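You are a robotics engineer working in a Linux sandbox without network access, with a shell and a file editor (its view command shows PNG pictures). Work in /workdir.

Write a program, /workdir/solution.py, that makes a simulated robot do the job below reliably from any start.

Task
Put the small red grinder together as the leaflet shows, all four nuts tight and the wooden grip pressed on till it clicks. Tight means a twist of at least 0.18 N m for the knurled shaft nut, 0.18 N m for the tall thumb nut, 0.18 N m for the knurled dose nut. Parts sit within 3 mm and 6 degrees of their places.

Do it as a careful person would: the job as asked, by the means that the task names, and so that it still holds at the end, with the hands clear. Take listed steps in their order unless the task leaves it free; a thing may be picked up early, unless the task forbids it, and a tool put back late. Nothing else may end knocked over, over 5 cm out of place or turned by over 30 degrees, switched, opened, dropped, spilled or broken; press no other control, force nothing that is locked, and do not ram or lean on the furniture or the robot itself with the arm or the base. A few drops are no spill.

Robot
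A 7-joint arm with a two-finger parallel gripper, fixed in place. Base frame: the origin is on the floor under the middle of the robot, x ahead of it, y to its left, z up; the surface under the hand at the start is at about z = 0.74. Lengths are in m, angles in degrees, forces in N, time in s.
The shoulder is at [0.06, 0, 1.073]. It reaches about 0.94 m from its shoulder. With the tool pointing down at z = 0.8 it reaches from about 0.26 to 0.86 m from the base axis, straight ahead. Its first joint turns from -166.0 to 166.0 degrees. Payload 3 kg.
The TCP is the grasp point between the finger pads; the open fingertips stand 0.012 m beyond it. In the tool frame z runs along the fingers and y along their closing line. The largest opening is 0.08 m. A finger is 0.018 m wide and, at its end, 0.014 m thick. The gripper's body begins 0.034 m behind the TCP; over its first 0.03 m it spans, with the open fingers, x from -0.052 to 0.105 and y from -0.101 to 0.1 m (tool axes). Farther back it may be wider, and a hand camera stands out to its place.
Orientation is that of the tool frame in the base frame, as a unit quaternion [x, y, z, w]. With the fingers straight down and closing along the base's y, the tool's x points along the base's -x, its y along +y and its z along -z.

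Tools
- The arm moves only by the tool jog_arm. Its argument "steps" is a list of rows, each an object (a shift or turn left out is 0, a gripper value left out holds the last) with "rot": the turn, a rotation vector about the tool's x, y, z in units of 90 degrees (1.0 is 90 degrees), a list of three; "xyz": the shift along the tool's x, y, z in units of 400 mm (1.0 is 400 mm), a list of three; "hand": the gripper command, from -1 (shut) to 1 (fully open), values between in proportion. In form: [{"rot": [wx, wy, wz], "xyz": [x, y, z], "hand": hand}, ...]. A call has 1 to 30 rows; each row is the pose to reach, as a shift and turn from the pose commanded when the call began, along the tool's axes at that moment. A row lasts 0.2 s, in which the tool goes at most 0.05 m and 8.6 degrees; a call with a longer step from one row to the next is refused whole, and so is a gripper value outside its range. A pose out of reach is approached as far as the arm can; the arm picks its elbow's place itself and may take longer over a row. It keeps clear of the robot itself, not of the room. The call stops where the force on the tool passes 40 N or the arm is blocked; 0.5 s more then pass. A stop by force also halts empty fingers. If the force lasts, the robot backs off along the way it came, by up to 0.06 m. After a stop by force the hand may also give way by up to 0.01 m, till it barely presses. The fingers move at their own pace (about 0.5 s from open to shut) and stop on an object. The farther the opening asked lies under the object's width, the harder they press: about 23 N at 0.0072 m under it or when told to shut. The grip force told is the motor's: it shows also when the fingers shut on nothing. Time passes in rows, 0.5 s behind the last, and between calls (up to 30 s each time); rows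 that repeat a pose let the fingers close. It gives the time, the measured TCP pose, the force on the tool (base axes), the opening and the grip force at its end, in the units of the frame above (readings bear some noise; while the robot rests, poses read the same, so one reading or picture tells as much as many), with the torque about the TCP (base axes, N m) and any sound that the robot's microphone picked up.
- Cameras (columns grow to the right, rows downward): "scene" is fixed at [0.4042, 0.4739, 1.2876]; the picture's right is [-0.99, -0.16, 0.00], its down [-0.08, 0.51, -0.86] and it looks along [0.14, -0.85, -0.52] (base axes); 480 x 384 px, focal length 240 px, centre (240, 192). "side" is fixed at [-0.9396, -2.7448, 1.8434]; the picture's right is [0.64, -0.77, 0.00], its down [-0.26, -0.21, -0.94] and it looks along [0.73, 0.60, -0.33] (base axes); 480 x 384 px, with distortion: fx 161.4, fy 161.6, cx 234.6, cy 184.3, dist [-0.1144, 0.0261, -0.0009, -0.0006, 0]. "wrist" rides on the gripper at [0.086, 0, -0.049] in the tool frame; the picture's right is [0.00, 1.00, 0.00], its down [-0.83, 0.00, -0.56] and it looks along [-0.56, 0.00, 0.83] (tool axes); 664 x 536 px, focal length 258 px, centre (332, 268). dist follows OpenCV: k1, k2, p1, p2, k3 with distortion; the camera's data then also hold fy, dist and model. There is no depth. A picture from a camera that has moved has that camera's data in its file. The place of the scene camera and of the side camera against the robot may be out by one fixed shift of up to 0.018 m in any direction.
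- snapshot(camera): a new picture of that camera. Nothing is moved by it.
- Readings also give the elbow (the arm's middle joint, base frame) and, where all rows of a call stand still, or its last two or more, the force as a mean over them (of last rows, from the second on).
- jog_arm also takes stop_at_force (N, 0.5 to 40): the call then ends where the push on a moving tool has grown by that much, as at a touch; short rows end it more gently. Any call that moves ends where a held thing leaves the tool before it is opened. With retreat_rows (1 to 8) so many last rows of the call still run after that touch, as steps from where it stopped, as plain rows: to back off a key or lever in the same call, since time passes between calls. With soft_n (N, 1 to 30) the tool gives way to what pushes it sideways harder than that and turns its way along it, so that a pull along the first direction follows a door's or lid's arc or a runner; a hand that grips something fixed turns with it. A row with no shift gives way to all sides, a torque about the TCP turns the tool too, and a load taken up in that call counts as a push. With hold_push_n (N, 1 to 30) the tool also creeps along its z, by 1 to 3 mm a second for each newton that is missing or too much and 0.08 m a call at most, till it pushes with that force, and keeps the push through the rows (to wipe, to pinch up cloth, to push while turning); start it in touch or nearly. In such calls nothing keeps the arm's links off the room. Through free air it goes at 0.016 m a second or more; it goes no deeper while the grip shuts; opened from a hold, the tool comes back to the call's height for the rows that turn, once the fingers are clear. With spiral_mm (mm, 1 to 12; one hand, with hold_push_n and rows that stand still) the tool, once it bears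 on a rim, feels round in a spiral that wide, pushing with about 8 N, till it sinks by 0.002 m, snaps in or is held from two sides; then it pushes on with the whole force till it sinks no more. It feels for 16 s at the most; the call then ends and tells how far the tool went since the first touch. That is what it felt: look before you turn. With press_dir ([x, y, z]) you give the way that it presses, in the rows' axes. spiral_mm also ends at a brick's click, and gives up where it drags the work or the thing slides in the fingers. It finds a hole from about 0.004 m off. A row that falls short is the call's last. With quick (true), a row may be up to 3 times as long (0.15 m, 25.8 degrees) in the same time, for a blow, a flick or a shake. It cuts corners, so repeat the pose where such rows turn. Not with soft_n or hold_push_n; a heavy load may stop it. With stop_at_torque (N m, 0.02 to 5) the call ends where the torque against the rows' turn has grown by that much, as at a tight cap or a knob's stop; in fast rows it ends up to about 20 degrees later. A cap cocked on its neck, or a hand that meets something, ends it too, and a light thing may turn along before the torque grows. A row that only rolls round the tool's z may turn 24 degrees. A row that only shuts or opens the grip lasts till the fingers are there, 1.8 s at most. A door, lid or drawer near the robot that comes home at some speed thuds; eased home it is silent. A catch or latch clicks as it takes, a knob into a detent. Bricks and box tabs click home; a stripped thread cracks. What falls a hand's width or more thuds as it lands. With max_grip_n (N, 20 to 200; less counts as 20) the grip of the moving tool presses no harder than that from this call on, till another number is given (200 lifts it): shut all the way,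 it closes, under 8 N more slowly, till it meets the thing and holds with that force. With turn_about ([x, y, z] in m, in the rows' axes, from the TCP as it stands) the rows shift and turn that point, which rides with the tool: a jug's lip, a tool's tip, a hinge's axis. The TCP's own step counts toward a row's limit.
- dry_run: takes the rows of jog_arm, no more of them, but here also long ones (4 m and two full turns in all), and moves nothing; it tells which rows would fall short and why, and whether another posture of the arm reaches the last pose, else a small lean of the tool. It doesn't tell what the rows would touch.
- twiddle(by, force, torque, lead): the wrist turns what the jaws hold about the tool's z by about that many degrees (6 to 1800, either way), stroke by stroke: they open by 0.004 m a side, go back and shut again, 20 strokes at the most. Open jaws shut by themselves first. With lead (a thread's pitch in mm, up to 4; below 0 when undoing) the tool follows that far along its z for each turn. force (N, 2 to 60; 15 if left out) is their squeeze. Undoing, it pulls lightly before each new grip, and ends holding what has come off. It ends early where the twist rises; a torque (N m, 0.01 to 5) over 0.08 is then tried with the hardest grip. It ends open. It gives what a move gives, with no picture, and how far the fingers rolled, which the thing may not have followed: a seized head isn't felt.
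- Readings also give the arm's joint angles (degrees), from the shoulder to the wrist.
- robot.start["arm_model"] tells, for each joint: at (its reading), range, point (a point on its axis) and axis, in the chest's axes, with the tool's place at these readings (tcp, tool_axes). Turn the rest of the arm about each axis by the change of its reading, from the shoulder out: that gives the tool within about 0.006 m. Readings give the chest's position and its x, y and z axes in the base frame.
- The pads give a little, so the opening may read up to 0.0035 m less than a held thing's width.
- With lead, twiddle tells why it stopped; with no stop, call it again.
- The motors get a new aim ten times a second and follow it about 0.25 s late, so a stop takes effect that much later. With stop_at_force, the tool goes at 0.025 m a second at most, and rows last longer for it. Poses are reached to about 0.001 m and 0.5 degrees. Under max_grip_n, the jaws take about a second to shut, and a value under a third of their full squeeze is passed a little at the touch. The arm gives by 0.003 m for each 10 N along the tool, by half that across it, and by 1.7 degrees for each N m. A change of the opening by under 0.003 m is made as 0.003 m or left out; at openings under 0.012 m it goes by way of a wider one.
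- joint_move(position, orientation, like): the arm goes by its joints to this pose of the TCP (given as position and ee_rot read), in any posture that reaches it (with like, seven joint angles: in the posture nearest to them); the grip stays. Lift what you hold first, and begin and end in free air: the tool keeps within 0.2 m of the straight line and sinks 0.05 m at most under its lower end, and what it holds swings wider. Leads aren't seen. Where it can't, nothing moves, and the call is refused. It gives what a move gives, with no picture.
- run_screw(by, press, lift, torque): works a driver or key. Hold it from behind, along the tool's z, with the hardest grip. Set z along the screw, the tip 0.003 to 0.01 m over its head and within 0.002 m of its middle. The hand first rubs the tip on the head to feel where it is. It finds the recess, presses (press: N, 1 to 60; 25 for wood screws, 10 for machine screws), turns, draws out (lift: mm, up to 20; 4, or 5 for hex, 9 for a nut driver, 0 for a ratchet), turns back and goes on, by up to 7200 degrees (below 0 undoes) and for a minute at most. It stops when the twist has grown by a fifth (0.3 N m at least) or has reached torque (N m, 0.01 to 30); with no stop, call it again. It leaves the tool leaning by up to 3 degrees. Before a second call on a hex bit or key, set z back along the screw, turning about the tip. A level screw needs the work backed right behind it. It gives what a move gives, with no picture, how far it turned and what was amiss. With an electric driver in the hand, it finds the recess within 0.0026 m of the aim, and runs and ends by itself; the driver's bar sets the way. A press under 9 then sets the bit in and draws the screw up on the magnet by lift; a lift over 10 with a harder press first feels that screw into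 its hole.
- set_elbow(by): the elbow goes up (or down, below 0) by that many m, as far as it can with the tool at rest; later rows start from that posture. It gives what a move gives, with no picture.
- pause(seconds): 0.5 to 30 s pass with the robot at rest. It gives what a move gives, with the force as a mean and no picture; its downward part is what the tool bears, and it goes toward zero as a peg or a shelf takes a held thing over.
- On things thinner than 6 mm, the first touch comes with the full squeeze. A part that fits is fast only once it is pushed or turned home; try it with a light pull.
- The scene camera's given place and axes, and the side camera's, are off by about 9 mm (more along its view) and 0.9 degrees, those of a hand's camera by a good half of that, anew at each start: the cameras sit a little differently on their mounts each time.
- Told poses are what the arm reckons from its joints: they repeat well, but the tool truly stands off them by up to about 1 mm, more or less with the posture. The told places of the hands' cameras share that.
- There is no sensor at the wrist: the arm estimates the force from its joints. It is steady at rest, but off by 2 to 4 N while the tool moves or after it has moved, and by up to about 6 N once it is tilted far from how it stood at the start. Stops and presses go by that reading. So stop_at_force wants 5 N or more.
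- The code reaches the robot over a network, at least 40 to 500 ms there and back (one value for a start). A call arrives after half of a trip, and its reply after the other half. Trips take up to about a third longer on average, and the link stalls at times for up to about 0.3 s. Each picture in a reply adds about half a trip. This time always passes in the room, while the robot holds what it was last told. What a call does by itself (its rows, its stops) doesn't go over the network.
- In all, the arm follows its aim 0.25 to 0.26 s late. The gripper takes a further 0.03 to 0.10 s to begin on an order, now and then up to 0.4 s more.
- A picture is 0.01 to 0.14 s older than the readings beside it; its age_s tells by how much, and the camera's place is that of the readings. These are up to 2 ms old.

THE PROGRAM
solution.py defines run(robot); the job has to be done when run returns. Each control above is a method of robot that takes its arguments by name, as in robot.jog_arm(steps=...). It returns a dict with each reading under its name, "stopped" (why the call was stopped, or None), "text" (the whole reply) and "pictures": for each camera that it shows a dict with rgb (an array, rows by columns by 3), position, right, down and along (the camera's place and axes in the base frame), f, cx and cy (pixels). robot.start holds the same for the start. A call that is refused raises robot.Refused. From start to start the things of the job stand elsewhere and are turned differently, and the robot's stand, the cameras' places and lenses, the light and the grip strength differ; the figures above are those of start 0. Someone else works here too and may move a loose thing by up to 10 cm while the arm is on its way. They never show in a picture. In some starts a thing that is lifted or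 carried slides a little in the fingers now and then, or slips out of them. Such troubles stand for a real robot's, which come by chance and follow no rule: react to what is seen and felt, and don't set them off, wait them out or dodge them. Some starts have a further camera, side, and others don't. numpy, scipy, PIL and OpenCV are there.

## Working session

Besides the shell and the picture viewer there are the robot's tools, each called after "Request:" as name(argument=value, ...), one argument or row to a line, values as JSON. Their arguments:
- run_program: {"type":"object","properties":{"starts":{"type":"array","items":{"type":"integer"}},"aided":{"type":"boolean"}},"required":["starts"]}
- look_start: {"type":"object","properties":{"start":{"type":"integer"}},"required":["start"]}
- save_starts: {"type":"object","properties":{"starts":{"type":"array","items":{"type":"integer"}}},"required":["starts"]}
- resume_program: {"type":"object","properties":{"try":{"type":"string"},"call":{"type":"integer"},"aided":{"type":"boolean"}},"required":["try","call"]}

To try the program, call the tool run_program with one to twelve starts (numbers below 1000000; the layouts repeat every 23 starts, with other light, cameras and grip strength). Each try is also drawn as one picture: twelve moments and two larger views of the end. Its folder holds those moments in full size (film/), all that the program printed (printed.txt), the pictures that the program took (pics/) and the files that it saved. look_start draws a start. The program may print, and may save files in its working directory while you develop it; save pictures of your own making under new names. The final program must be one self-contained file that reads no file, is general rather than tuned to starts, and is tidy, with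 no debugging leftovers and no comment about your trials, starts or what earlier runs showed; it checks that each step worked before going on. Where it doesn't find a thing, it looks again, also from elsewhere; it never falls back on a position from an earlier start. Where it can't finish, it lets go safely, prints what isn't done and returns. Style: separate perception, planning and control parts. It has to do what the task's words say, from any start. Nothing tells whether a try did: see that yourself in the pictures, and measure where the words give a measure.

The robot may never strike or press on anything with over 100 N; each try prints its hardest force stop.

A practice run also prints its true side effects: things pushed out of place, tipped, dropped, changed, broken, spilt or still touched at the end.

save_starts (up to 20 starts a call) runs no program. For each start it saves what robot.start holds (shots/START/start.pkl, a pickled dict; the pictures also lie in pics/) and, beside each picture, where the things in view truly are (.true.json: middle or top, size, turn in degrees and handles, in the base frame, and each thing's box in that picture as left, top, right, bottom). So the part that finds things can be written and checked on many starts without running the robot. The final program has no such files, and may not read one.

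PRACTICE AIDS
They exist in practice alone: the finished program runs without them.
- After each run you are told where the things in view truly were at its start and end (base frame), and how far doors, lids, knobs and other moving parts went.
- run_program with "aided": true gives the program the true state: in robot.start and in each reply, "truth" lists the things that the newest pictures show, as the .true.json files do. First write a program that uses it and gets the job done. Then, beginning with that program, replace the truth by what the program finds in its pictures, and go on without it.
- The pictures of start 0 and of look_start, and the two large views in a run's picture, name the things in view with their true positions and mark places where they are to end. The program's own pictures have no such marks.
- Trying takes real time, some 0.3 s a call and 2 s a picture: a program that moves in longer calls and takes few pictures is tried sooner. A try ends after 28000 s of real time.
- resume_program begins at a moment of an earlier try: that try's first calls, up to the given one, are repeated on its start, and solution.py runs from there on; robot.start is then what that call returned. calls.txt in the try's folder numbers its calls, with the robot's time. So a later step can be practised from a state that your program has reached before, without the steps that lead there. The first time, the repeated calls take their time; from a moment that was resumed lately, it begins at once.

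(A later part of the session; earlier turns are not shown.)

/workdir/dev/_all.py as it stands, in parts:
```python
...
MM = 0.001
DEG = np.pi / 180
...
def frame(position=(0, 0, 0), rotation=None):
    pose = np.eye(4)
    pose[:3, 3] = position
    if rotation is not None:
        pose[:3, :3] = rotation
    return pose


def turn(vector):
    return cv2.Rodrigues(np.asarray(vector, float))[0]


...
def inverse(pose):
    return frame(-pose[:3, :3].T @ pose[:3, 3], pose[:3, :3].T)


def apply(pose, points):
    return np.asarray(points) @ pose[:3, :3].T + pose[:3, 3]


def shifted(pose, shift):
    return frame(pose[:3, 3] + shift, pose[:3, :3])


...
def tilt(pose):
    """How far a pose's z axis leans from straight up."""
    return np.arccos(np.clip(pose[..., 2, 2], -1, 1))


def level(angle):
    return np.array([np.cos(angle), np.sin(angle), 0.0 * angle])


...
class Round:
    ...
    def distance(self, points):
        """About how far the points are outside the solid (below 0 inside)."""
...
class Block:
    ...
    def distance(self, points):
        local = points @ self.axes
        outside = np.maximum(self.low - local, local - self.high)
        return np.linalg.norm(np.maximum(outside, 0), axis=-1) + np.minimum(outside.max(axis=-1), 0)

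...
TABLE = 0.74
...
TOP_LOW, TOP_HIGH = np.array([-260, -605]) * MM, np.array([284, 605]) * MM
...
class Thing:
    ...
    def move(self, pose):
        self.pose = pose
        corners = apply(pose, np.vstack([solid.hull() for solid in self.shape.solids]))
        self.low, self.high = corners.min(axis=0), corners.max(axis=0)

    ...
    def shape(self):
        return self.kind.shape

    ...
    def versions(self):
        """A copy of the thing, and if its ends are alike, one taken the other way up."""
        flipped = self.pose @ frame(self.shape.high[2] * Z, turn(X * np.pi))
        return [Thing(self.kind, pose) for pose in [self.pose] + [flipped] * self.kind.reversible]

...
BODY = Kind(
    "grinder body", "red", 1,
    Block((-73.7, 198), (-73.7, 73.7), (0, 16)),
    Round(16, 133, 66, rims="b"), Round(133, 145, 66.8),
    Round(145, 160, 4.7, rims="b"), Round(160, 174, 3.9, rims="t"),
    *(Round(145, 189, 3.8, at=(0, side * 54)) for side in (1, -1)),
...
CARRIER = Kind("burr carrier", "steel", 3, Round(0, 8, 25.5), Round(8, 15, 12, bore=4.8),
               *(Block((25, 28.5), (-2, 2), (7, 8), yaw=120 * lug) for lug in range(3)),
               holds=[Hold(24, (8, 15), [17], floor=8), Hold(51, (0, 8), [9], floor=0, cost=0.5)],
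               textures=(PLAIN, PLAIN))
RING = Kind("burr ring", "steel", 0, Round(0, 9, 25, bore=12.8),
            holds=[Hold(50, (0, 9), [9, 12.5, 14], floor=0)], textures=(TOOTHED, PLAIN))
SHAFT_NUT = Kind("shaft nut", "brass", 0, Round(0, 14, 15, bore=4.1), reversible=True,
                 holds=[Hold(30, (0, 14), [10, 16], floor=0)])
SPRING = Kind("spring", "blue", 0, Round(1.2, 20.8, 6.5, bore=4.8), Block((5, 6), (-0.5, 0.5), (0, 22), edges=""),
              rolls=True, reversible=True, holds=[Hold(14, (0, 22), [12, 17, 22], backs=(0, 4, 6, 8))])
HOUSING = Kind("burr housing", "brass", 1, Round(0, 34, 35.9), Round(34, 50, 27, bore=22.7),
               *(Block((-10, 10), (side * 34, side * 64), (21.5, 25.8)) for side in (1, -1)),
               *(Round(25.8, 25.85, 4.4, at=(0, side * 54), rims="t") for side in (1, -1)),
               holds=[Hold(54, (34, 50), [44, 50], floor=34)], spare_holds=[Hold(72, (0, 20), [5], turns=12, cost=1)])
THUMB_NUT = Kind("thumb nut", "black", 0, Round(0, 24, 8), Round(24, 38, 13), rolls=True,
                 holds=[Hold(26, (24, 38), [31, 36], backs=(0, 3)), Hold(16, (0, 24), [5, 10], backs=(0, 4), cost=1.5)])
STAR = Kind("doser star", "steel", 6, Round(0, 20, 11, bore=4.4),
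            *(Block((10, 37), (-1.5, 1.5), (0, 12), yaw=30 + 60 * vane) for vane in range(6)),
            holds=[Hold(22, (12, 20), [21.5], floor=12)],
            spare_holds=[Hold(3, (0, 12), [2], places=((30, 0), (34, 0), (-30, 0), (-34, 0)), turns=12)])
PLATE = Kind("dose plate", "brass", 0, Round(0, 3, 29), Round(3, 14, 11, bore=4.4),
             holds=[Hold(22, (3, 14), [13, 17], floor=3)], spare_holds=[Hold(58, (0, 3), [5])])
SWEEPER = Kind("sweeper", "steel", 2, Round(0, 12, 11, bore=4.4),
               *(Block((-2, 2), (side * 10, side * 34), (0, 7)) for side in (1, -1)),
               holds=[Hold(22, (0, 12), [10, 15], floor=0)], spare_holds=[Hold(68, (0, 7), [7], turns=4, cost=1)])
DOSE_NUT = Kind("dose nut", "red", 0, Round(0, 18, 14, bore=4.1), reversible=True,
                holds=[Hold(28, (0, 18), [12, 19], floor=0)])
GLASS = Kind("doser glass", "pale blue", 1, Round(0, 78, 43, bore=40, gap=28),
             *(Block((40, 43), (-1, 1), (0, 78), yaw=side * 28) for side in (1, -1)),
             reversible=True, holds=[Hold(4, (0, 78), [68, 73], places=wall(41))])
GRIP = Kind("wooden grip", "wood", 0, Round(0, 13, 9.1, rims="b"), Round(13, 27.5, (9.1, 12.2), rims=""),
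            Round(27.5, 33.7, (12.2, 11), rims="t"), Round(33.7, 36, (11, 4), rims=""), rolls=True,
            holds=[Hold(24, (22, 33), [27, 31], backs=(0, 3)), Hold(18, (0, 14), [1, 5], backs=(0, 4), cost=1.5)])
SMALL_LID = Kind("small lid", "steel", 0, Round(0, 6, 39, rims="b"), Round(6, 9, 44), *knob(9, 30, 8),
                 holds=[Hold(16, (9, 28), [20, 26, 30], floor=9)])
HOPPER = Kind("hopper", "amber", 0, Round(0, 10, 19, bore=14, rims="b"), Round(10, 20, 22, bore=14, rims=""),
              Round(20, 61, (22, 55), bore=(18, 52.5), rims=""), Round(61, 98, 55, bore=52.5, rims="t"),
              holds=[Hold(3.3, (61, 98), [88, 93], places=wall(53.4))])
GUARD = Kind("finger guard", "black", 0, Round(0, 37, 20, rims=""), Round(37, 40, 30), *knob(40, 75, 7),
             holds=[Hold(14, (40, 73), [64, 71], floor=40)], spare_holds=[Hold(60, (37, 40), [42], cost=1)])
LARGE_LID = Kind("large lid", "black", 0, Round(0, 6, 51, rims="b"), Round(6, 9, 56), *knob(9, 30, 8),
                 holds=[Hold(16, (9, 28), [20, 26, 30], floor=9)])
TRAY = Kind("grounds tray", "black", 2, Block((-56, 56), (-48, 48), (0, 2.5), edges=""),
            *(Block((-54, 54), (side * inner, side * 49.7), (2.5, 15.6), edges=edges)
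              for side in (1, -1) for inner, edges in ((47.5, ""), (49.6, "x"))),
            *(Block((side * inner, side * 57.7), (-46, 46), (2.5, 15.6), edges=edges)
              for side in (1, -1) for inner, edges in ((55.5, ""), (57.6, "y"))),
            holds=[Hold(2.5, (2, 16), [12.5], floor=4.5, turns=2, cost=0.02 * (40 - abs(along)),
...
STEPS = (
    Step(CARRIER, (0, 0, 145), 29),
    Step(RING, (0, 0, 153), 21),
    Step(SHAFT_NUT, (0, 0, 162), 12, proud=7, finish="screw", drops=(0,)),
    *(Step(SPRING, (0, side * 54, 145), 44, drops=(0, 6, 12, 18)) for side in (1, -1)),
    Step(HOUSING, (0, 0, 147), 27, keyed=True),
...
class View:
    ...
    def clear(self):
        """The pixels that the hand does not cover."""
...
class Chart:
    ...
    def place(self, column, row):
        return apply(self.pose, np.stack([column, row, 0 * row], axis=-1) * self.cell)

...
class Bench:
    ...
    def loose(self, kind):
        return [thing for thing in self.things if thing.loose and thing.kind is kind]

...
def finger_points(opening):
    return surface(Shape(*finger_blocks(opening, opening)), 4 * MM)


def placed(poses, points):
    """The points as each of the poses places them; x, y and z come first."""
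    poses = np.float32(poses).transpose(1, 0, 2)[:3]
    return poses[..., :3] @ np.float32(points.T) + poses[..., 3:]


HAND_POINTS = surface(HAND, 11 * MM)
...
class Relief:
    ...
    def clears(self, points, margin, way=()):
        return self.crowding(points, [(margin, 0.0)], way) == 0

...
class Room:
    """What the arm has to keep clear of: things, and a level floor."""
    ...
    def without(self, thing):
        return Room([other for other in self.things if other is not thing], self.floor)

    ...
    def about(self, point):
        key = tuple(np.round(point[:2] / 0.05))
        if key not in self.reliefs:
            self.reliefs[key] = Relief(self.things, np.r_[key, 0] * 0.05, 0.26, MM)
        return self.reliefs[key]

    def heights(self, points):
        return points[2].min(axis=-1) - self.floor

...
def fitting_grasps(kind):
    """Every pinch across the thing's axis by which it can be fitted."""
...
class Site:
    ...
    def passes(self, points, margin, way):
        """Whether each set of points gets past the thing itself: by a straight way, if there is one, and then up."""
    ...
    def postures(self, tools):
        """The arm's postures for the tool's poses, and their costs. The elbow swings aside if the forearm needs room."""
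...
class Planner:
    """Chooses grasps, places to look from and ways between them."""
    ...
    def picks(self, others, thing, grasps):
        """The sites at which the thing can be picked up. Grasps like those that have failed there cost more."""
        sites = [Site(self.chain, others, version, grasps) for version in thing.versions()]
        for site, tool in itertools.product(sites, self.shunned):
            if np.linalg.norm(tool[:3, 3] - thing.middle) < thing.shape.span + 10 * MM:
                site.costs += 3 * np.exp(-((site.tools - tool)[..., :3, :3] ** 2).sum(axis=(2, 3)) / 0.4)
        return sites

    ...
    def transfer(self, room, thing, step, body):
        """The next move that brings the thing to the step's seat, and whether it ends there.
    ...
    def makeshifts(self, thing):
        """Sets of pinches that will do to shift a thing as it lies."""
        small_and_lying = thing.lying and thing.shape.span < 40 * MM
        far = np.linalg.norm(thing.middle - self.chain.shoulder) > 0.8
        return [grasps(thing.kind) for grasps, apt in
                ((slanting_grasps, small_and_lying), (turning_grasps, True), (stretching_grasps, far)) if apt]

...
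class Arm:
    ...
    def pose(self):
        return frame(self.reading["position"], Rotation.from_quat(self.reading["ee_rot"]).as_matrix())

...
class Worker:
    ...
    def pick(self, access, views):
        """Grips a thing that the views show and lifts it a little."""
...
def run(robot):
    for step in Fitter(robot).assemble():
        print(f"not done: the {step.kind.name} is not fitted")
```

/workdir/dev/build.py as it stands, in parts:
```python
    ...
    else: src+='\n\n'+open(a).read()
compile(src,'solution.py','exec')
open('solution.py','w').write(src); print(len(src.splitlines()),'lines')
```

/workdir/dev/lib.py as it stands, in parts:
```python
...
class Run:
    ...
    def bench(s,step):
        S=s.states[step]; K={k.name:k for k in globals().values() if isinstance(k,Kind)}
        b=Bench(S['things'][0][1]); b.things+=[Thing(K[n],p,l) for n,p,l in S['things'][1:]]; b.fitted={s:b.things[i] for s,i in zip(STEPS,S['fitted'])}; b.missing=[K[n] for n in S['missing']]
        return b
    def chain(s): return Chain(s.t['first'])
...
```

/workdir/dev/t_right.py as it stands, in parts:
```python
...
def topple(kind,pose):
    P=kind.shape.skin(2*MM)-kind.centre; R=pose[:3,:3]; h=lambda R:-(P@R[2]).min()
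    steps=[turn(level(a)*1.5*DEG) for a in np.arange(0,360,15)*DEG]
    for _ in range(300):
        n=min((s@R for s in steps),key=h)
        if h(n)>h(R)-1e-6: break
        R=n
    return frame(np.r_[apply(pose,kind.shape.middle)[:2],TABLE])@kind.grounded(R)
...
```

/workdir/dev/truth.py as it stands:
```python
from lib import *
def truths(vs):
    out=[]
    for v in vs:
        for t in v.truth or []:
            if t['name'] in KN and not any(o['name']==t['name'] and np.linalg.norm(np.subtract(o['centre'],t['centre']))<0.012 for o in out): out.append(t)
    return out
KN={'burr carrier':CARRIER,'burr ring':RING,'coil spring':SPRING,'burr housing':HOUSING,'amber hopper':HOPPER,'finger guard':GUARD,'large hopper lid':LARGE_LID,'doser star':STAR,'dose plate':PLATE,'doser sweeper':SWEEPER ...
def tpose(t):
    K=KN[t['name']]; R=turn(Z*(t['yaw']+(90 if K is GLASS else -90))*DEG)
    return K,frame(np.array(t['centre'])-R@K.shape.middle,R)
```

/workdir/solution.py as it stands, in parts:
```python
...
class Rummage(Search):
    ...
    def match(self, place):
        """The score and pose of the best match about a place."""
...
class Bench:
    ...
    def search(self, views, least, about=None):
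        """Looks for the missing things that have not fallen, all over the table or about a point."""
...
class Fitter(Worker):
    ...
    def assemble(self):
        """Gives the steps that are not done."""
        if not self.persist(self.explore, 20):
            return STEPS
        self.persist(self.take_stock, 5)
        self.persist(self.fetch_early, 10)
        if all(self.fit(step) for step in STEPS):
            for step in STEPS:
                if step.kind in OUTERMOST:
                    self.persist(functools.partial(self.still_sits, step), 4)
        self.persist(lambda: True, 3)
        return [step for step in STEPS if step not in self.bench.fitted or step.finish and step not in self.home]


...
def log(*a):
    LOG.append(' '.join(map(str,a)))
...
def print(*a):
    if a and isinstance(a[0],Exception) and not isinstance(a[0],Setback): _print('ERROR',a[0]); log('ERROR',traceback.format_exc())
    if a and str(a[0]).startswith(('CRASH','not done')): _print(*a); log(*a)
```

```bash
cd /workdir && cat dev/t_samples.py; cat dev/t_right.py | head -40; cat > dev/t_slips.py <<'E'
import re,glob
for f in sorted(glob.glob('runs/0[12][0-9]_*/log.txt')):
    if 'drops.py' in open(f.replace('log.txt','solution.py')).read() or 'DROP' in open(f.replace('log.txt','solution.py')).read(): continue
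    L=open(f).read().split('\n'); 
    for i,l in enumerate(L):
        m=re.match(r' SETBACK the (.*) has slipped',l)
        if not m: continue
        at=next((re.search(r' t\d+ (\[[^\]]*\])',x).group(1) for x in L[i::-1] if x.startswith('  #') and ' t' in x and 'snap' not in x),'')
        pl=next((re.search(r'at(\[[^\]]*\])',x).group(1) for x in L[i::-1] if x.startswith(' plan') and 'at[' in x),'')
        land=''
        for x in L[i+1:i+200]:
            if x.startswith(' match') : land=x
            if x.startswith(' plan') or x.startswith('=='): res=x[:40]; break
        g=re.search(r'(\[[^\]]*\]).*?\'(t\d+)',land)
        print(f.split('/')[1],m.group(1),'from',re.sub(r'\.\d*|  +',' ',pl),'at',re.sub(r'\.\d*|  +',' ',at),'->',g and re.sub(r'\.\d*|  +|,',' ',g.group(1)+g.group(2)),res, 'FAIL' if any(x.startswith('not done '+m.group(1)) or x=='ABORT' for x in L) else '')
E
python3 dev/t_slips.py | sed 's/  */ /g'
```

```text
from truth import *
def samples(tag='016'):
    for d in sorted(glob.glob(f'runs/{tag}_start*')):
        if not os.path.exists(d+'/samples.pkl'): continue
        r=Run(os.path.basename(d))
        for s in pickle.load(open(d+'/samples.pkl','rb')):
            kind=STEPS[s['step']].kind; ns=[n for n in r.numbers if s['first']<n<=s['last']]
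            known=[apply(p,KINDS[n].shape.middle) for n,p,l in s['state']['things'] if n==kind.name]
            T=[t for x in r.t['replies'] if x[1]=='snapshot' and x[0] in ns for t in x[3].get('truth') or [] if KN.get(t['name']) is kind and all(np.linalg.norm(k-t['centre'])>0.015 for k in known)]
            yield r,s,kind,ns,(T[0] if T else None)
import _all
KINDS={k.name:k for k in vars(_all).values() if isinstance(k,Kind)}
if __name__=='__main__':
    for i,(r,s,kind,ns,t) in enumerate(samples(*sys.argv[1:])):
        B=lambda p:np.round(apply(inverse(r.body),p)*1000).astype(int)
        print(i,r.run[-2:],f'{kind.name:13s}','drop',B(s['at']),len(ns),'->',t and (B(t['centre']),t.get('tilt'),int(np.linalg.norm((B(t['centre'])-B(s['at']))[:2]))))
from t_plan import *
def topple(kind,pose):
    P=kind.shape.skin(2*MM)-kind.centre; R=pose[:3,:3]; h=lambda R:-(P@R[2]).min()
    steps=[turn(level(a)*1.5*DEG) for a in np.arange(0,360,15)*DEG]
    for _ in range(300):
        n=min((s@R for s in steps),key=h)
        if h(n)>h(R)-1e-6: break
        R=n
    return frame(np.r_[apply(pose,kind.shape.middle)[:2],TABLE])@kind.grounded(R)
CASES=[(CARRIER,180,0),(CARRIER,150,0),(RING,180,0),(SHAFT_NUT,90,0),(HOUSING,90,10),(HOUSING,180,0),(STAR,180,0),(STAR,160,20),(STAR,90,0),(PLATE,180,0),(PLATE,140,0),(SWEEPER,180,0),(SWEEPER,90,0),(DOSE_NUT,90,0),(GLASS,90,0),(GLASS,90,100),(HOPPER,60,0),(HOPPER,90,0),(GUARD,70,0),(GUARD,120,0),(SMALL_LID,150,0),(THUMB_NUT,180,0),(GRIP,180,0)]
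if __name__=='__main__':
  k=int(sys.argv[1]); rng=np.random.default_rng(k)
  for c in (map(int,sys.argv[2:]) if sys.argv[2:] else range(len(CASES))):
    kind,tl,spin=CASES[c]
    d=pickle.load(open(f'runs/007_start{k}/shots.pkl','rb')); body=d['body']; F=found(k); P=Planner(Chain(d['start']))
    for t in F: t.loose=bool(t.kind.holds)
    for step in STEPS:
        th=next(t for t in F if t.kind is step.kind and t.loose)
        if step.kind is kind: break
        th.move(body@step.seat); th.loose=False
    spot=P.spare_spot(Room(F).without(th),th)
    th.move(topple(kind,frame(spot,turn(Z*rng.uniform(0,6.28))@turn(Y*tl*DEG)@turn(Z*spin*DEG)))); out=f'{c} {kind.name}'
    for n in range(5):
        th.move(max(th.versions(),key=lambda v:v.pose[2,2]).pose)
        t0=time.time(); mv,direct=P.transfer(Room(F),th,step,body); out+=f' | {tilt(th.pose)/DEG:.0f}: '
        if mv is None: out+='NONE'; break
        out+=f"{mv.cost:.0f}[{desc(mv.pick,body)} w{mv.pick.width*1000:.0f}>{desc(mv.place,body).split()[1]} t{tilt(mv.place.thing.pose)/DEG:.0f} z{(mv.place.thing.low[2]-TABLE)*1000:.0f}] {time.time()-t0:.0f}s"
        if direct: break
        p=mv.place.thing; min(F,key=lambda t:np.linalg.norm(t.middle-mv.pick.thing.middle)).move(topple(p.kind,p.pose))
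    print(out,flush=True)
014_start1 dose nut from [156 477 9 ] at [ 96 45 201 ] -> None plan 0s dose nut direct 0.3 [c0.2 lean1 
015_start25 shaft nut from [ 50 -232 6 ] at [ 49 -230 225 ] -> None plan 0s shaft nut direct 1.0 [c0.0 lean FAIL
015_start29 burr housing from [ -56 -435 25 ] at [ -56 -435 76 ] -> None plan 0s burr housing direct 1.1 [c0.5 l 
015_start29 burr housing from [ -56 -435 25 ] at [ 196 -499 175 ] -> None plan 0s burr housing direct 1.1 [c0.5 l 
015_start29 large lid from [196 499 14 ] at [142 438 327 ] -> None plan 0s large lid direct 0.0 [c0.0 lean 
015_start30 doser star from [ 87 139 10 ] at [129 -18 227 ] -> None plan 0s large lid direct 0.0 [c0.0 lean FAIL
015_start34 burr housing from [ 52 -516 25 ] at [ -12 -402 283 ] -> None plan 0s large lid direct 0.0 [c0.0 lean FAIL
018_start102 hopper from [-128 -257 49 ] at [ -80 -280 117 ] -> None plan 0s hopper direct 0.0 [c0.0 lean0 w 
018_start103 burr housing from [ 52 -516 25 ] at [ -24 -357 161 ] -> [ -60 -360 25 ]t0 plan 0s burr housing direct 0.1 [c0.1 l 
018_start103 dose plate from [ 62 273 7 ] at [ 57 228 65 ] -> [ 58 260 7 ]t1 plan 0s dose plate direct 1.7 [c0.3 lea 
018_start92 spring from [-34 257 7 ] at [-28 261 108 ] -> [-26 266 6 ]t94 plan 1s spring direct 7.4 [c1.1 lean31 
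018_start92 spring from [-26 266 7 ] at [-47 181 84 ] -> [-53 167 6 ]t84 plan 2s spring direct 9.4 [c2.8 lean24 
018_start92 thumb nut from [ 49 -96 12 ] at [ 79 -342 61 ] -> [ -36 -287 11 ]t89 plan 0s thumb nut direct 6.0 [c1.0 lean 
018_start92 small lid from [187 471 15 ] at [136 395 136 ] -> [164 432 15 ]t1 plan 0s small lid direct 0.2 [c0.0 lean 
018_start92 hopper from [ 35 501 48 ] at [ -2 274 127 ] -> [-13 387 49 ]t0 plan 0s hopper direct 0.0 [c0.0 lean0 w 
018_start92 hopper from [-13 387 49 ] at [ -4 256 131 ] -> [-17 368 49 ]t0 plan 0s hopper direct 0.0 [c0.0 lean0 w 
018_start93 burr carrier from [150 288 8 ] at [ 44 137 192 ] -> [ 59 154 8 ]t0 plan 0s burr carrier direct 1.9 [c0.1 l 
018_start94 burr ring from [ -73 -328 4 ] at [ -72 -328 39 ] -> [ -73 -329 4 ]t1 plan 1s burr ring direct 2.1 [c0.0 lean 
018_start95 finger guard from [-137 -306 36 ] at [-136 -306 98 ] -> [-137 -306 37 ]t1 plan 1s finger guard direct 1.3 [c0.4 l 
018_start97 wooden grip from [ 63 -227 11 ] at [ 103 -347 17 ] -> [ 98 -408 11 ]t82 plan 0s wooden grip direct 4.6 [c1.7 le FAIL
018_start97 hopper from [ -14 -123 51 ] at [ 46 -27 322 ] -> [ -36 -125 42 ]t60 plan 1s hopper direct 3.2 [c2.2 lean30 FAIL
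021_start97 hopper from [ -14 -123 50 ] at [ 28 -153 157 ] -> [ -42 -130 42 ]t61 plan 1s hopper direct 3.5 [c2.5 lean37 
022_start115 dose plate from [ 59 214 7 ] at [ 58 214 43 ] -> [ 58 215 7 ]t1 plan 1s dose plate direct 1.8 [c0.2 lea 
022_start116 thumb nut from [ 88 -336 11 ] at [ 84 -291 133 ] -> [ -84 -333 10 ]t76 plan 0s thumb nut direct 5.5 [c1.5 lean 
022_start119 burr ring from [ 191 -495 5 ] at [ 191 -496 45 ] -> [ 190 -495 5 ]t1 plan 1s burr ring direct 2.1 [c0.0 lean 
022_start119 dose nut from [108 366 9 ] at [ 90 63 196 ] -> [119 103 13 ]t90 plan 15s grounds tray ASIDE 0.1 [c0.1 l 
022_start121 spring from [ 15 -161 12 ] at [ 7 -60 237 ] -> [ 224 -257 17 ]t89 plan 17s spring ASIDE 3.2 [c0.8 lean2 w 
022_start121 spring from [ 115 -364 6 ] at [ 85 -319 114 ] -> [ -24 -316 7 ]t77 plan 3s finger guard ASIDE 0.1 [c0.0 le 
022_start123 dose plate from [200 488 6 ] at [199 488 111 ] -> [194 482 6 ]t0 plan 0s dose plate direct 1.5 [c0.3 lea 
022_start123 dose plate from [194 482 6 ] at [192 481 111 ] -> [194 481 7 ]t1 plan 0s dose plate direct 1.5 [c0.3 lea 
025_start15 shaft nut from [ -76 -434 7 ] at [ -75 -434 40 ] -> [ -75 -435 7 ]t180 plan 0s shaft nut direct 0.3 [c0.2 lean 
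025_start15 doser star from [ 83 -275 10 ] at [ 83 -273 141 ] -> [ 48 -220 10 ]t180 plan 6s doser star ASIDE 38.1 [c3.1 lea 
025_start15 grounds tray from [208 173 7 ] at [167 221 40 ] -> [208 175 6 ]t1 plan 1s grounds tray direct 5.8 [c1.6 l 
025_start17 thumb nut from [ 128 -494 12 ] at [ 13 -352 149 ] -> [-170 -361 11 ]t79 plan 0s thumb nut direct 5.9 [c0.3 lean 
025_start21 thumb nut from [ 166 -123 13 ] at [ 183 -125 45 ] -> [ 167 -122 11 ]t78 plan 1s thumb nut direct 8.5 [c2.1 lean 
027_start106 large lid from at [-140 16 188 ] -> [ 195 -444 19 ]t4 == step 0 burr carrier (call 211) 291MB 
028_start143 thumb nut from [ 128 -409 12 ] at [ 36 -266 142 ] -> [ 43 -238 10 ]t77 plan 9s thumb nut ASIDE 2.7 [c1.1 lean9 
028_start143 dose nut from [245 330 8 ] at [245 330 40 ] -> [246 332 8 ]t1 plan 0s dose nut direct 0.2 [c0.2 lean5 
028_start152 grounds tray from [146 146 7 ] at [156 226 164 ] -> [176 238 7 ]t1 plan 0s grounds tray direct 0.4 [c0.0 l 
029_start149 burr ring from [ 94 -444 4 ] at [ -9 -126 199 ] -> [ -6 -123 5 ]t3 plan 3s hopper ASIDE 0.0 [c0.0 lean0 w3 
029_start149 thumb nut from [ 72 -175 13 ] at [ 34 -131 147 ] -> [ 85 -118 12 ]t90 plan 9s thumb nut ASIDE 8.0 [c4.6 lean3 
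029_start149 small lid from [161 421 15 ] at [111 311 60 ] -> [141 364 15 ]t0 plan 1s small lid direct 0.0 [c0.0 lean 
029_start149 hopper from [ 100 -343 49 ] at [ -14 -197 190 ] -> [ -24 -264 41 ]t60 plan 1s None FAIL
029_start154 spring from [ 234 -440 11 ] at [ 147 -363 85 ] -> [ 194 -428 7 ]t92 plan 2s spring direct 7.3 [c0.9 lean25 
029_start155 spring from [ 237 -497 11 ] at [-10 -14 224 ] -> [-32 -96 7 ]t93 plan 10s spring direct 3.3 [c1.2 lean20 FAIL
029_start158 thumb nut from [ 57 -138 13 ] at [ 83 -281 83 ] -> [ 67 -333 12 ]t91 plan 1s thumb nut direct 6.9 [c0.3 lean 
029_start158 dose plate from [ 46 242 7 ] at [ 48 150 189 ] -> [ 45 170 7 ]t0 plan 1s dose plate direct 1.3 [c0.4 lea 
029_start158 finger guard from [ 31 -474 37 ] at [ 31 -474 190 ] -> [ 118 -558 26 ]t124 plan 12s finger guard ASIDE 26.2 [c8.3 
029_start159 doser star from [ 192 -508 10 ] at [ 192 -508 52 ] -> [ 193 -506 10 ]t0 plan 2s doser star direct 4.5 [c0.1 lea 
```

```bash
cd /workdir && sed -n 1,12p dev/t_plan.py; cat > dev/t_why.py <<'E'
from t_plan import *
def why(P,F,th,grasps):
    others=Room(F).without(th)
    for site in P.picks(others,th,grasps)[:1]:
        ok=np.isfinite(site.costs); tools=site.tools[ok]; widths=np.broadcast_to(grasps.widths[:,None],ok.shape)[ok]; near=others.about(th.middle)
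        back=-60*MM*tools[:,:3,2]
        hand=placed(tools,HAND_POINTS); h=near.clears(hand,3.5)|near.clears(hand,3.5,(back,))
        f=np.zeros(len(tools),bool); fl=f.copy(); fo=f.copy()
        for w in np.unique(widths):
            i=widths==w; fp=placed(tools[i],finger_points(float(np.clip(w+5.6*MM,13*MM,80*MM))))
            f[i]=near.clears(fp,1)|near.clears(fp,1,(back[i],)); fl[i]=others.heights(fp)>MM; fo[i]=site.passes(fp,1,())|site.passes(fp,1,(back[i],))
        ho=site.passes(hand,3.5,())|site.passes(hand,3.5,(back,))
        g=h&f&fl&fo&ho
        a=np.isfinite(site.postures(tools[g])[1]).sum() if g.any() else 0
        print('n',len(tools),'floor',fl.sum(),'+own',(fl&fo&ho).sum(),'+hand',(fl&fo&ho&h).sum(),'| +fingers',(fl&fo&ho&f).sum(),'| both',g.sum(),'arm',a,'lifts',len(site.lifts))
if __name__=='__main__':
    R=Run('029_start155'); b=R.bench(4); P=Planner(R.chain()); body=b.body.pose; th=b.loose(SPRING)[0]
    for t in b.things: 
        if np.linalg.norm(t.middle-th.middle)<0.25: print(t.kind.name,np.round(apply(inverse(body),t.middle)*1000),round(tilt(t.pose)/DEG),np.round(body[:3,:3].T@t.pose[:3,2],2))
    for F in (b.things,[t for t in b.things if not t.loose]+[th]):
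        for g in (fitting_grasps(SPRING),*P.makeshifts(th)): why(P,F,th,g)
E
python3 dev/t_why.py
```

```text
from t_comp import *
def desc(a,body):
    T=a.thing.pose@a.grasp; L=inverse(body)@T
    return f"c{a.cost:.1f} lean{np.degrees(np.arccos(-T[2,2])):.0f} o{(a.opening-a.width)*500:.0f}{'B' if a.open_way else ''}{'S' if a.held_way else ''}"
for k in map(int,sys.argv[1:] if __name__=="__main__" else []):
    d=pickle.load(open(f'runs/007_start{k}/shots.pkl','rb')); body=d['body']; F=found(k); P=Planner(Chain(d['start'])); out=[]
    for t in F:
        t.loose=bool(t.kind.holds)
    T0=time.time()
    for i,step in enumerate(STEPS):
        for th in F:
            if th.kind is step.kind and P.walled_in(Room(F),th,STEPS[:i],body):
grinder body [62.  2. 95.] 0 [0. 0. 1.]
hopper [-123. -194.   49.] 0 [0. 0. 1.]
ring stand [ -30. -200.    8.] 0 [ 0. -0.  1.]
doser star [-169.   80.   11.] 0 [ 0. -0.  1.]
thumb nut [ 205. -107.   13.] 89 [0.2  0.98 0.01]
thumb nut [  31. -127.   13.] 89 [ 1.   -0.    0.01]
wooden grip [  28. -205.   11.] 81 [-0.92  0.35  0.15]
burr carrier [  2.  -0. 152.] 0 [0. 0. 1.]
burr ring [  0.   0. 157.] 0 [0. 0. 1.]
shaft nut [  0.   0. 169.] 0 [0. 0. 1.]
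spring [-33. -96.   7.] 87 [-0.21  0.98  0.05]
spring [  0.  54. 156.] 0 [0. 0. 1.]
n 904 floor 192 +own 192 +hand 0 | +fingers 38 | both 0 arm 0 lifts 9
n 4759 floor 74 +own 74 +hand 0 | +fingers 0 | both 0 arm 0 lifts 9
n 1252 floor 62 +own 62 +hand 0 | +fingers 0 | both 0 arm 0 lifts 9
n 904 floor 192 +own 192 +hand 0 | +fingers 38 | both 0 arm 0 lifts 9
n 4759 floor 74 +own 74 +hand 0 | +fingers 0 | both 0 arm 0 lifts 9
n 1252 floor 62 +own 62 +hand 0 | +fingers 0 | both 0 arm 0 lifts 9
```

```bash
cd /workdir && sed -i 's/grasps)\[:1\]:/grasps):/' dev/t_why.py && python3 dev/t_why.py | tail -12
```

```text
n 904 floor 192 +own 192 +hand 0 | +fingers 38 | both 0 arm 0 lifts 9
n 889 floor 159 +own 159 +hand 0 | +fingers 79 | both 0 arm 0 lifts 9
n 4759 floor 74 +own 74 +hand 0 | +fingers 0 | both 0 arm 0 lifts 9
n 4687 floor 74 +own 74 +hand 0 | +fingers 0 | both 0 arm 0 lifts 9
n 1252 floor 62 +own 62 +hand 0 | +fingers 0 | both 0 arm 0 lifts 9
n 1252 floor 62 +own 62 +hand 0 | +fingers 0 | both 0 arm 0 lifts 9
n 904 floor 192 +own 192 +hand 0 | +fingers 38 | both 0 arm 0 lifts 9
n 889 floor 159 +own 159 +hand 0 | +fingers 79 | both 0 arm 0 lifts 9
n 4759 floor 74 +own 74 +hand 0 | +fingers 0 | both 0 arm 0 lifts 9
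n 4687 floor 74 +own 74 +hand 0 | +fingers 0 | both 0 arm 0 lifts 9
n 1252 floor 62 +own 62 +hand 0 | +fingers 0 | both 0 arm 0 lifts 9
n 1252 floor 62 +own 62 +hand 0 | +fingers 0 | both 0 arm 0 lifts 9
```

```bash
cd /workdir && cat > dev/t.py <<'E'
from t_plan import *
R=Run('029_start155'); b=R.bench(4); P=Planner(R.chain()); body=b.body.pose; th=b.loose(SPRING)[0]
F=[t for t in b.things if not t.loose]+[th]; others=Room(F).without(th); grasps=fitting_grasps(SPRING)
site=P.picks(others,th,grasps)[1]
ok=np.isfinite(site.costs); tools=site.tools[ok]
fl=others.heights(placed(tools,finger_points(0.0196)))>MM; tools=tools[fl]
d=np.array([BODY.shape.distance(apply(inverse(body)@T,HAND_POINTS)) for T in tools])
for i in np.argsort(-d.min(1))[:12]:
    T=inverse(body)@tools[i]; print(round(d[i].min()*1000,1),HAND_POINTS[d[i].argmin()]*1000,T[:3,3]*1000,T[:3,2],T[:3,1])
print(sorted(set(np.round(np.degrees(np.arccos(-grasps.poses[:,0,2,2])),1))))
E
python3 dev/t.py
```

```text
11.2 [-52. -19. -34.] [ -30.935 -104.007   18.048] [-0.117  0.528 -0.841] [-0.977 -0.212  0.003]
11.1 [-52. -19. -34.] [ -30.962 -103.914   16.05 ] [-0.117  0.528 -0.841] [-0.977 -0.212  0.003]
8.8 [-52. -19. -34.] [ -29.987 -108.415   16.025] [-0.093  0.417 -0.904] [-0.977 -0.212  0.003]
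6.7 [-52. -19. -34.] [-31.991 -99.126  18.289] [-0.117  0.528 -0.841] [-0.977 -0.212  0.003]
6.7 [-52. -19. -34.] [-32.018 -99.033  16.291] [-0.117  0.528 -0.841] [-0.977 -0.212  0.003]
4.5 [-52. -19. -34.] [ -31.017 -103.627   18.264] [-0.093  0.417 -0.904] [-0.977 -0.212  0.003]
4.4 [-52. -19. -34.] [ -31.043 -103.534   16.266] [-0.093  0.417 -0.904] [-0.977 -0.212  0.003]
2.6 [-52. -19. -34.] [ -30.075 -108.011   16.188] [-0.067  0.298 -0.952] [-0.977 -0.212  0.003]
0.1 [-52. -19. -34.] [-32.073 -98.746  18.505] [-0.093  0.417 -0.904] [-0.977 -0.212  0.003]
0.0 [-52. -19. -34.] [-32.099 -98.653  16.507] [-0.093  0.417 -0.904] [-0.977 -0.212  0.003]
-1.3 [-52. -19. -34.] [ -33.127 -103.211   18.368] [ 0.128  0.209 -0.969] [-0.965 -0.2   -0.17 ]
-1.7 [-52. -19. -34.] [ -31.104 -103.223   18.427] [-0.067  0.298 -0.952] [-0.977 -0.212  0.003]
[np.float64(0.0), np.float64(5.0), np.float64(10.0), np.float64(15.0), np.float64(20.0), np.float64(25.0), np.float64(30.0), np.float64(35.0), np.float64(40.0), np.float64(45.0), np.float64(52.5), np.float64(60.0), np.float64(67.5), np.float64(75.0), np.float64(82.5), np.float64(90.0), np.float64(97.5), np.float64(105.0), np.float64(112.5), np.float64(120.0), np.float64(127.5), np.float64(135.0)]
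```

```bash
cd /workdir && python3 dev/t_samples.py 2>&1 | sort -k3,4 | sed 's/  */ /g' | cut -d' ' -f3- ; cat dev/trip.py dev/inject.py
```

```text
burr carrier drop [ 9 -47 209] 8 -> None
burr carrier drop [ 28 -20 210] 8 -> (array([ 83, -98, 16]), 19, 95)
burr carrier drop [ 95 -23 197] 8 -> None
burr carrier drop [-42 -49 210] 8 -> (array([-373, -56, 10]), 180, 331)
burr housing drop [ -5 -17 206] 8 -> (array([ -7, -64, 164]), 22, 47)
burr housing drop [ 0 0 211] 8 -> None
burr housing drop [-10 -33 208] 8 -> None
burr housing drop [ 0 0 206] 8 -> (array([ 1, -64, 164]), 23, 64)
burr housing drop [-33 -95 210] 8 -> None
burr ring drop [ 14 -50 210] 8 -> None
burr ring drop [-125 -16 181] 8 -> (array([-137, -9, 4]), 0, 13)
burr ring drop [ 4 -69 209] 8 -> (array([ 13, -121, 6]), 4, 52)
dose nut drop [ 93 61 170] 8 -> None
dose nut drop [101 31 185] 8 -> (array([103, 218, 13]), 90, 187)
dose nut drop [112 0 183] 8 -> (array([ 56, 127, 13]), 90, 138)
dose nut drop [ 73 53 196] 8 -> (array([48, 97, 9]), 0, 50)
dose nut drop [112 0 185] 8 -> None
dose nut drop [ 93 62 174] 8 -> (array([86, 89, 9]), 0, 27)
dose plate drop [111 35 194] 8 -> (array([230, 183, 16]), 19, 189)
dose plate drop [ 67 84 185] 8 -> (array([ 57, 108, 7]), 0, 26)
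dose plate drop [112 0 196] 8 -> None
dose plate drop [ 94 28 197] 8 -> (array([162, 285, 7]), 0, 265)
dose plate drop [ 98 30 197] 8 -> None
dose plate drop [106 -24 199] 8 -> (array([ 455, -166, -712]), 60, 376)
doser glass drop [ 50 65 232] 8 -> (array([ 53, 122, 39]), 0, 57)
doser glass drop [ 99 22 201] 8 -> (array([109, 191, 41]), 90, 169)
doser glass drop [ 47 70 232] 8 -> (array([ 647, 325, -695]), 90, 651)
doser glass drop [ 92 17 222] 8 -> (array([1156, -50, -699]), 90, 1066)
doser glass drop [ 20 83 233] 8 -> None
doser glass drop [ 44 57 234] 8 -> (array([164, 303, 41]), 90, 273)
doser star drop [ 81 -1 216] 8 -> (array([ 93, 7, 133]), 90, 14)
doser star drop [ 94 70 192] 8 -> (array([ 57, 189, 11]), 177, 124)
doser star drop [101 86 151] 8 -> None
doser star drop [ 38 -7 232] 8 -> (array([ 16, -7, 207]), 0, 22)
doser star drop [126 90 172] 8 -> (array([144, 125, 12]), 165, 39)
doser star drop [204 -48 127] 8 -> None
finger guard drop [ 30 -117 198] 8 -> (array([ 34, -133, 38]), 0, 16)
grounds tray drop [208 197 52] 8 -> (array([223, 206, 8]), 0, 17)
hopper drop [-49 -60 231] 8 -> (array([-113, 7, 41]), 61, 92)
large lid drop [-18 25 244] 8 -> (array([ 81, 193, 20]), 7, 195)
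shaft nut drop [-43 -37 207] 8 -> None
shaft nut drop [ 0 0 206] 8 -> (array([ -44, -111, 14]), 14, 119)
shaft nut drop [ 1 -64 209] 8 -> None
shaft nut drop [ 11 -68 209] 8 -> (array([ 18, -123, 17]), 34, 55)
shaft nut drop [ 0 0 203] 8 -> None
small lid drop [ 70 78 228] 8 -> (array([ 50, 118, 20]), 7, 44)
spring drop [ 19 -63 215] 8 -> None
spring drop [-43 -30 183] 8 -> (array([-32, -95, 20]), 99, 65)
spring drop [ 75 -133 152] 8 -> (array([ 125, -127, 7]), 90, 50)
spring drop [ 10 -43 209] 8 -> None
spring drop [ 13 -149 146] 8 -> None
spring drop [-30 -69 209] 8 -> (array([-59, -88, 11]), 0, 34)
spring drop [ -9 21 209] 8 -> None
spring drop [ 21 -64 210] 8 -> None
sweeper drop [ 97 30 196] 8 -> (array([112, 322, 11]), 90, 292)
sweeper drop [112 0 193] 8 -> (array([ 33, 132, 8]), 169, 153)
sweeper drop [ 71 88 190] 8 -> None
sweeper drop [ 68 90 188] 8 -> None
sweeper drop [ 94 25 198] 8 -> (array([ -3, 250, 6]), 0, 245)
wooden grip drop [ 77 17 203] 8 -> None
wooden grip drop [125 -16 250] 8 -> None
wooden grip drop [112 90 179] 8 -> None
wooden grip drop [ 98 7 239] 8 -> None
# ---- dev only: drops some parts once each on the way to the grinder, and lets the program recover ----
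_T={}; _fit1=Fitter.fit; _ins=Fitter.insert
def _tripfit(f,step):
    i=STEPS.index(step)
    if not _T:
        rng=_T['rng']=_seed(f.arm.robot); k=int(rng.choice(K0S)); _T['steps']=[j for j in range(k,k+NDROP) if j<19 and j not in (4,7)]; log('TRIP',_T['steps'])
    if i>max(_T['steps']): raise SystemExit
    _T['now']=i in _T['steps']; _sb[0]=0
    r=_fit1(f,step)
    if i in _T['steps']: log('RESULT',i,step.kind.name,r)
    return r
def _tripins(f,step,access):
    if _T['now']: _T['now']=False; DROP['armed']=(access.thing.middle,_T['rng'].uniform(0.008,0.16)+0.15*(step.kind is TRAY))
    try: return _ins(f,step,access)
    finally: DROP['armed']=None
Fitter.fit=_tripfit; Fitter.insert=_tripins
K0S=[0,0,2,5,8,8,10,12,14]; NDROP=4
# ---- dev only: lets go of the load on purpose during a carry, to get falls to practise on ----
DROP=dict(armed=None,done=False,at=None)
_call=Arm.call
def _inj_call(arm,control,**kw):
    d=DROP['armed']
    if d is not None and control=='jog_arm' and F.load is not None and len(kw['steps'])>0 and 'xyz' in kw['steps'][0]:
        rows=kw['steps']; P=[arm.aim@frame(np.array(r['xyz'])*0.4,turn(np.array(r['rot'])*90*DEG))@F.load.pose for r in rows]
        near=[i for i,p in enumerate(P) if np.linalg.norm((apply(p,F.load.shape.middle)-d[0])[:2])<=d[1]]
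        if near:
            i=max(near[0]-1,0); DROP.update(armed=None,done=True,at=P[near[0]][:3,3])
            rows=[dict(r,hand=float(min(1,(arm.opening+0.01)/0.04-1))) if j>=i else r for j,r in enumerate(rows[:i+3])]
            _call(arm,control,steps=rows); _call(arm,'jog_arm',steps=[{}]*2,stop_at_force=30); log(' INJECTED drop at',B(DROP['at']))
            arm.aim=arm.aim@frame(np.array(rows[-1]['xyz'])*0.4,turn(np.array(rows[-1]['rot'])*90*DEG))
            _call(arm,'jog_arm',steps=[{'hand':-1}]); arm.reading=dict(arm.reading,stopped='the held thing left the tool'); return
    _call(arm,control,**kw)
Arm.call=_inj_call
def _seed(robot): return np.random.default_rng(int(robot.start['pictures']['wrist']['rgb'].astype(np.int64).sum())%2**31)
```

```bash
cd /workdir && cat > dev/t_mc.py <<'E'
"""Monte Carlo of planner recovery for fallen parts: t_mc.py SEED.. | t_mc.py A-B"""
from t_plan import *
from t_right import topple
RUNS=[os.path.basename(d) for d in sorted(glob.glob('runs/02[89]_start*')) if d[-3:] not in ('149','155')]
ATT={CARRIER:((0,.8),(180,.2)),RING:((0,.8),(180,.2)),SHAFT_NUT:((0,.6),(90,.4)),DOSE_NUT:((0,.5),(90,.5)),SPRING:((90,.9),(0,.1)),HOUSING:((0,.7),(90,.2),(180,.1)),
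 THUMB_NUT:((80,.95),(180,.05)),STAR:((0,.55),(180,.35),(90,.1)),PLATE:((0,.85),(170,.15)),SWEEPER:((0,.55),(180,.3),(90,.15)),GLASS:((0,.5),(90,.5)),GRIP:((85,1),),
 SMALL_LID:((0,.95),(170,.05)),LARGE_LID:((0,.97),(170,.03)),HOPPER:((0,.4),(60,.55),(90,.05)),GUARD:((0,.45),(70,.25),(120,.3)),TRAY:((0,1),)}
_R={}
def case(seed):
    rng=np.random.default_rng(seed); run=RUNS[rng.integers(len(RUNS))]; i=int(rng.choice([*range(19),6,7,13]))
    if run not in _R: _R.clear(); _R[run]=Run(run)
    R=_R[run]; b=R.bench(i); body=b.body.pose; step=STEPS[i]; kind=step.kind; th=b.loose(kind)[0]; others=[t for t in b.things if t is not th]
    a,w=zip(*ATT[kind]); tl=rng.choice(a,p=w)
    rest=topple(kind,frame(TABLE*Z,turn(Z*rng.uniform(0,6.28))@turn(Y*tl*DEG)@turn(Z*rng.uniform(0,6.28))))
    seat=(body@step.seat)[:3,3]; u=rng.uniform(); p=(th.middle*(1-u)+seat*u)*[1,1,0]
    if kind is TRAY: p=(th.middle*(1-u/4)+seat*u/4)*[1,1,0]
    skin=apply(rest,kind.shape.skin(3*MM))
    def free(q):
        pts=skin+q; lo,hi=pts.min(0),pts.max(0)
        return all(o.shape.distance(apply(inverse(o.pose),pts)).min()>0.3*MM for o in others if (o.low<hi).all() and (o.high>lo).all())
    way=level(rng.uniform(0,6.28)); far=abs(rng.normal(0,0.09 if 45<tl<135 else 0.04))
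    if not free(p):
        while not free(p): p=p+2*MM*way
        far=abs(rng.normal(0,0.09))
    for _ in range(int(far/(2*MM))):
        if not free(p+2*MM*way): p=p-way*rng.uniform(0,8)*MM*free(p-8*MM*way); break
        p=p+2*MM*way
    th.move(shifted(rest,p)); return R,b,th,step
def play(seed):
    R,b,th,step=case(seed); body=b.body.pose; F=b.things; P=Planner(R.chain()); kind=th.kind; m=apply(inverse(body),th.middle)
    out=f"{seed} {R.run[-3:]} {kind.name} {np.round(m*1000).astype(int)}"
    if (m[:2]>TOP_HIGH).any() or abs(m[1])>0.605: return out+' FLOOR'
    for n in range(8):
        th.move(max(th.versions(),key=lambda v:v.pose[2,2]).pose)
        t0=time.time(); mv,direct=P.transfer(Room(F),th,step,body); out+=f' | {tilt(th.pose)/DEG:.0f}: '
        if mv is None: return out+f'NONE {time.time()-t0:.0f}s'
        if not hasattr(mv,'pick'):
            out+=f"RAKE c{mv.cost:.0f} {time.time()-t0:.0f}s"; min(F,key=lambda t:np.linalg.norm(t.middle-mv.thing.middle)).move(topple(mv.thing.kind,mv.end)); continue
        out+=f"{'' if mv.pick.thing.kind is kind else mv.pick.thing.kind.name[-6:]} c{mv.cost:.0f} t{tilt(mv.place.thing.pose)/DEG:.0f} {time.time()-t0:.0f}s"
        if direct: return out+' OK'
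        p=mv.place.thing; min(F,key=lambda t:np.linalg.norm(t.middle-mv.pick.thing.middle)).move(topple(p.kind,p.pose))
    return out+' LOOP'
if __name__=='__main__':
    for a in sys.argv[1:]:
        for seed in (range(int(a.split('-')[0]),int(a.split('-')[1])) if '-' in a else [int(a)]): print(play(seed),flush=True)
E
export OMP_NUM_THREADS=1 OPENBLAS_NUM_THREADS=1; (timeout 3000 python3 dev/t_mc.py 0-150 > v/mc0.txt 2>&1 &) ; sleep 3; (timeout 3000 python3 dev/t_mc.py 150-300 > v/mc1.txt 2>&1 &); sleep 420; cat v/mc0.txt v/mc1.txt | wc -l; grep -hv OK v/mc0.txt v/mc1.txt
```

```text
78
6 148 dose nut [333  14   9] FLOOR
15 160 hopper [-522 -193   41] | 59: NONE 2s
21 145 large lid [-171   75   15] | 0: NONE 47s
23 138 hopper [-57 147  41] | 59: NONE 10s
24 147 thumb nut [322  99  12] FLOOR
31 150 thumb nut [  22 -101   12] | 78: NONE 33s
36 147 spring [212 -46   6] | 90: NONE 59s
152 154 spring [ 55 -88   6] | 90: NONE 61s
154 145 doser glass [-141 -131   43] | 90: NONE 28s
156 175 spring [ 140 -100    6] | 90: NONE 46s
161 175 sweeper [  8 142   6] | 180: ll lid c0 t0 15s | 180:  c50 t78 10s | 90: NONE 3s
162 190 burr ring [ 387 -329    4] FLOOR
175 156 doser glass [-67 323  39] | 90: NONE 3s
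179 175 thumb nut [-81 -91  12] | 78: NONE 23s
180 143 doser glass [ 22 236  43] | 90: NONE 7s
181 154 large lid [474 156  15] FLOOR
```

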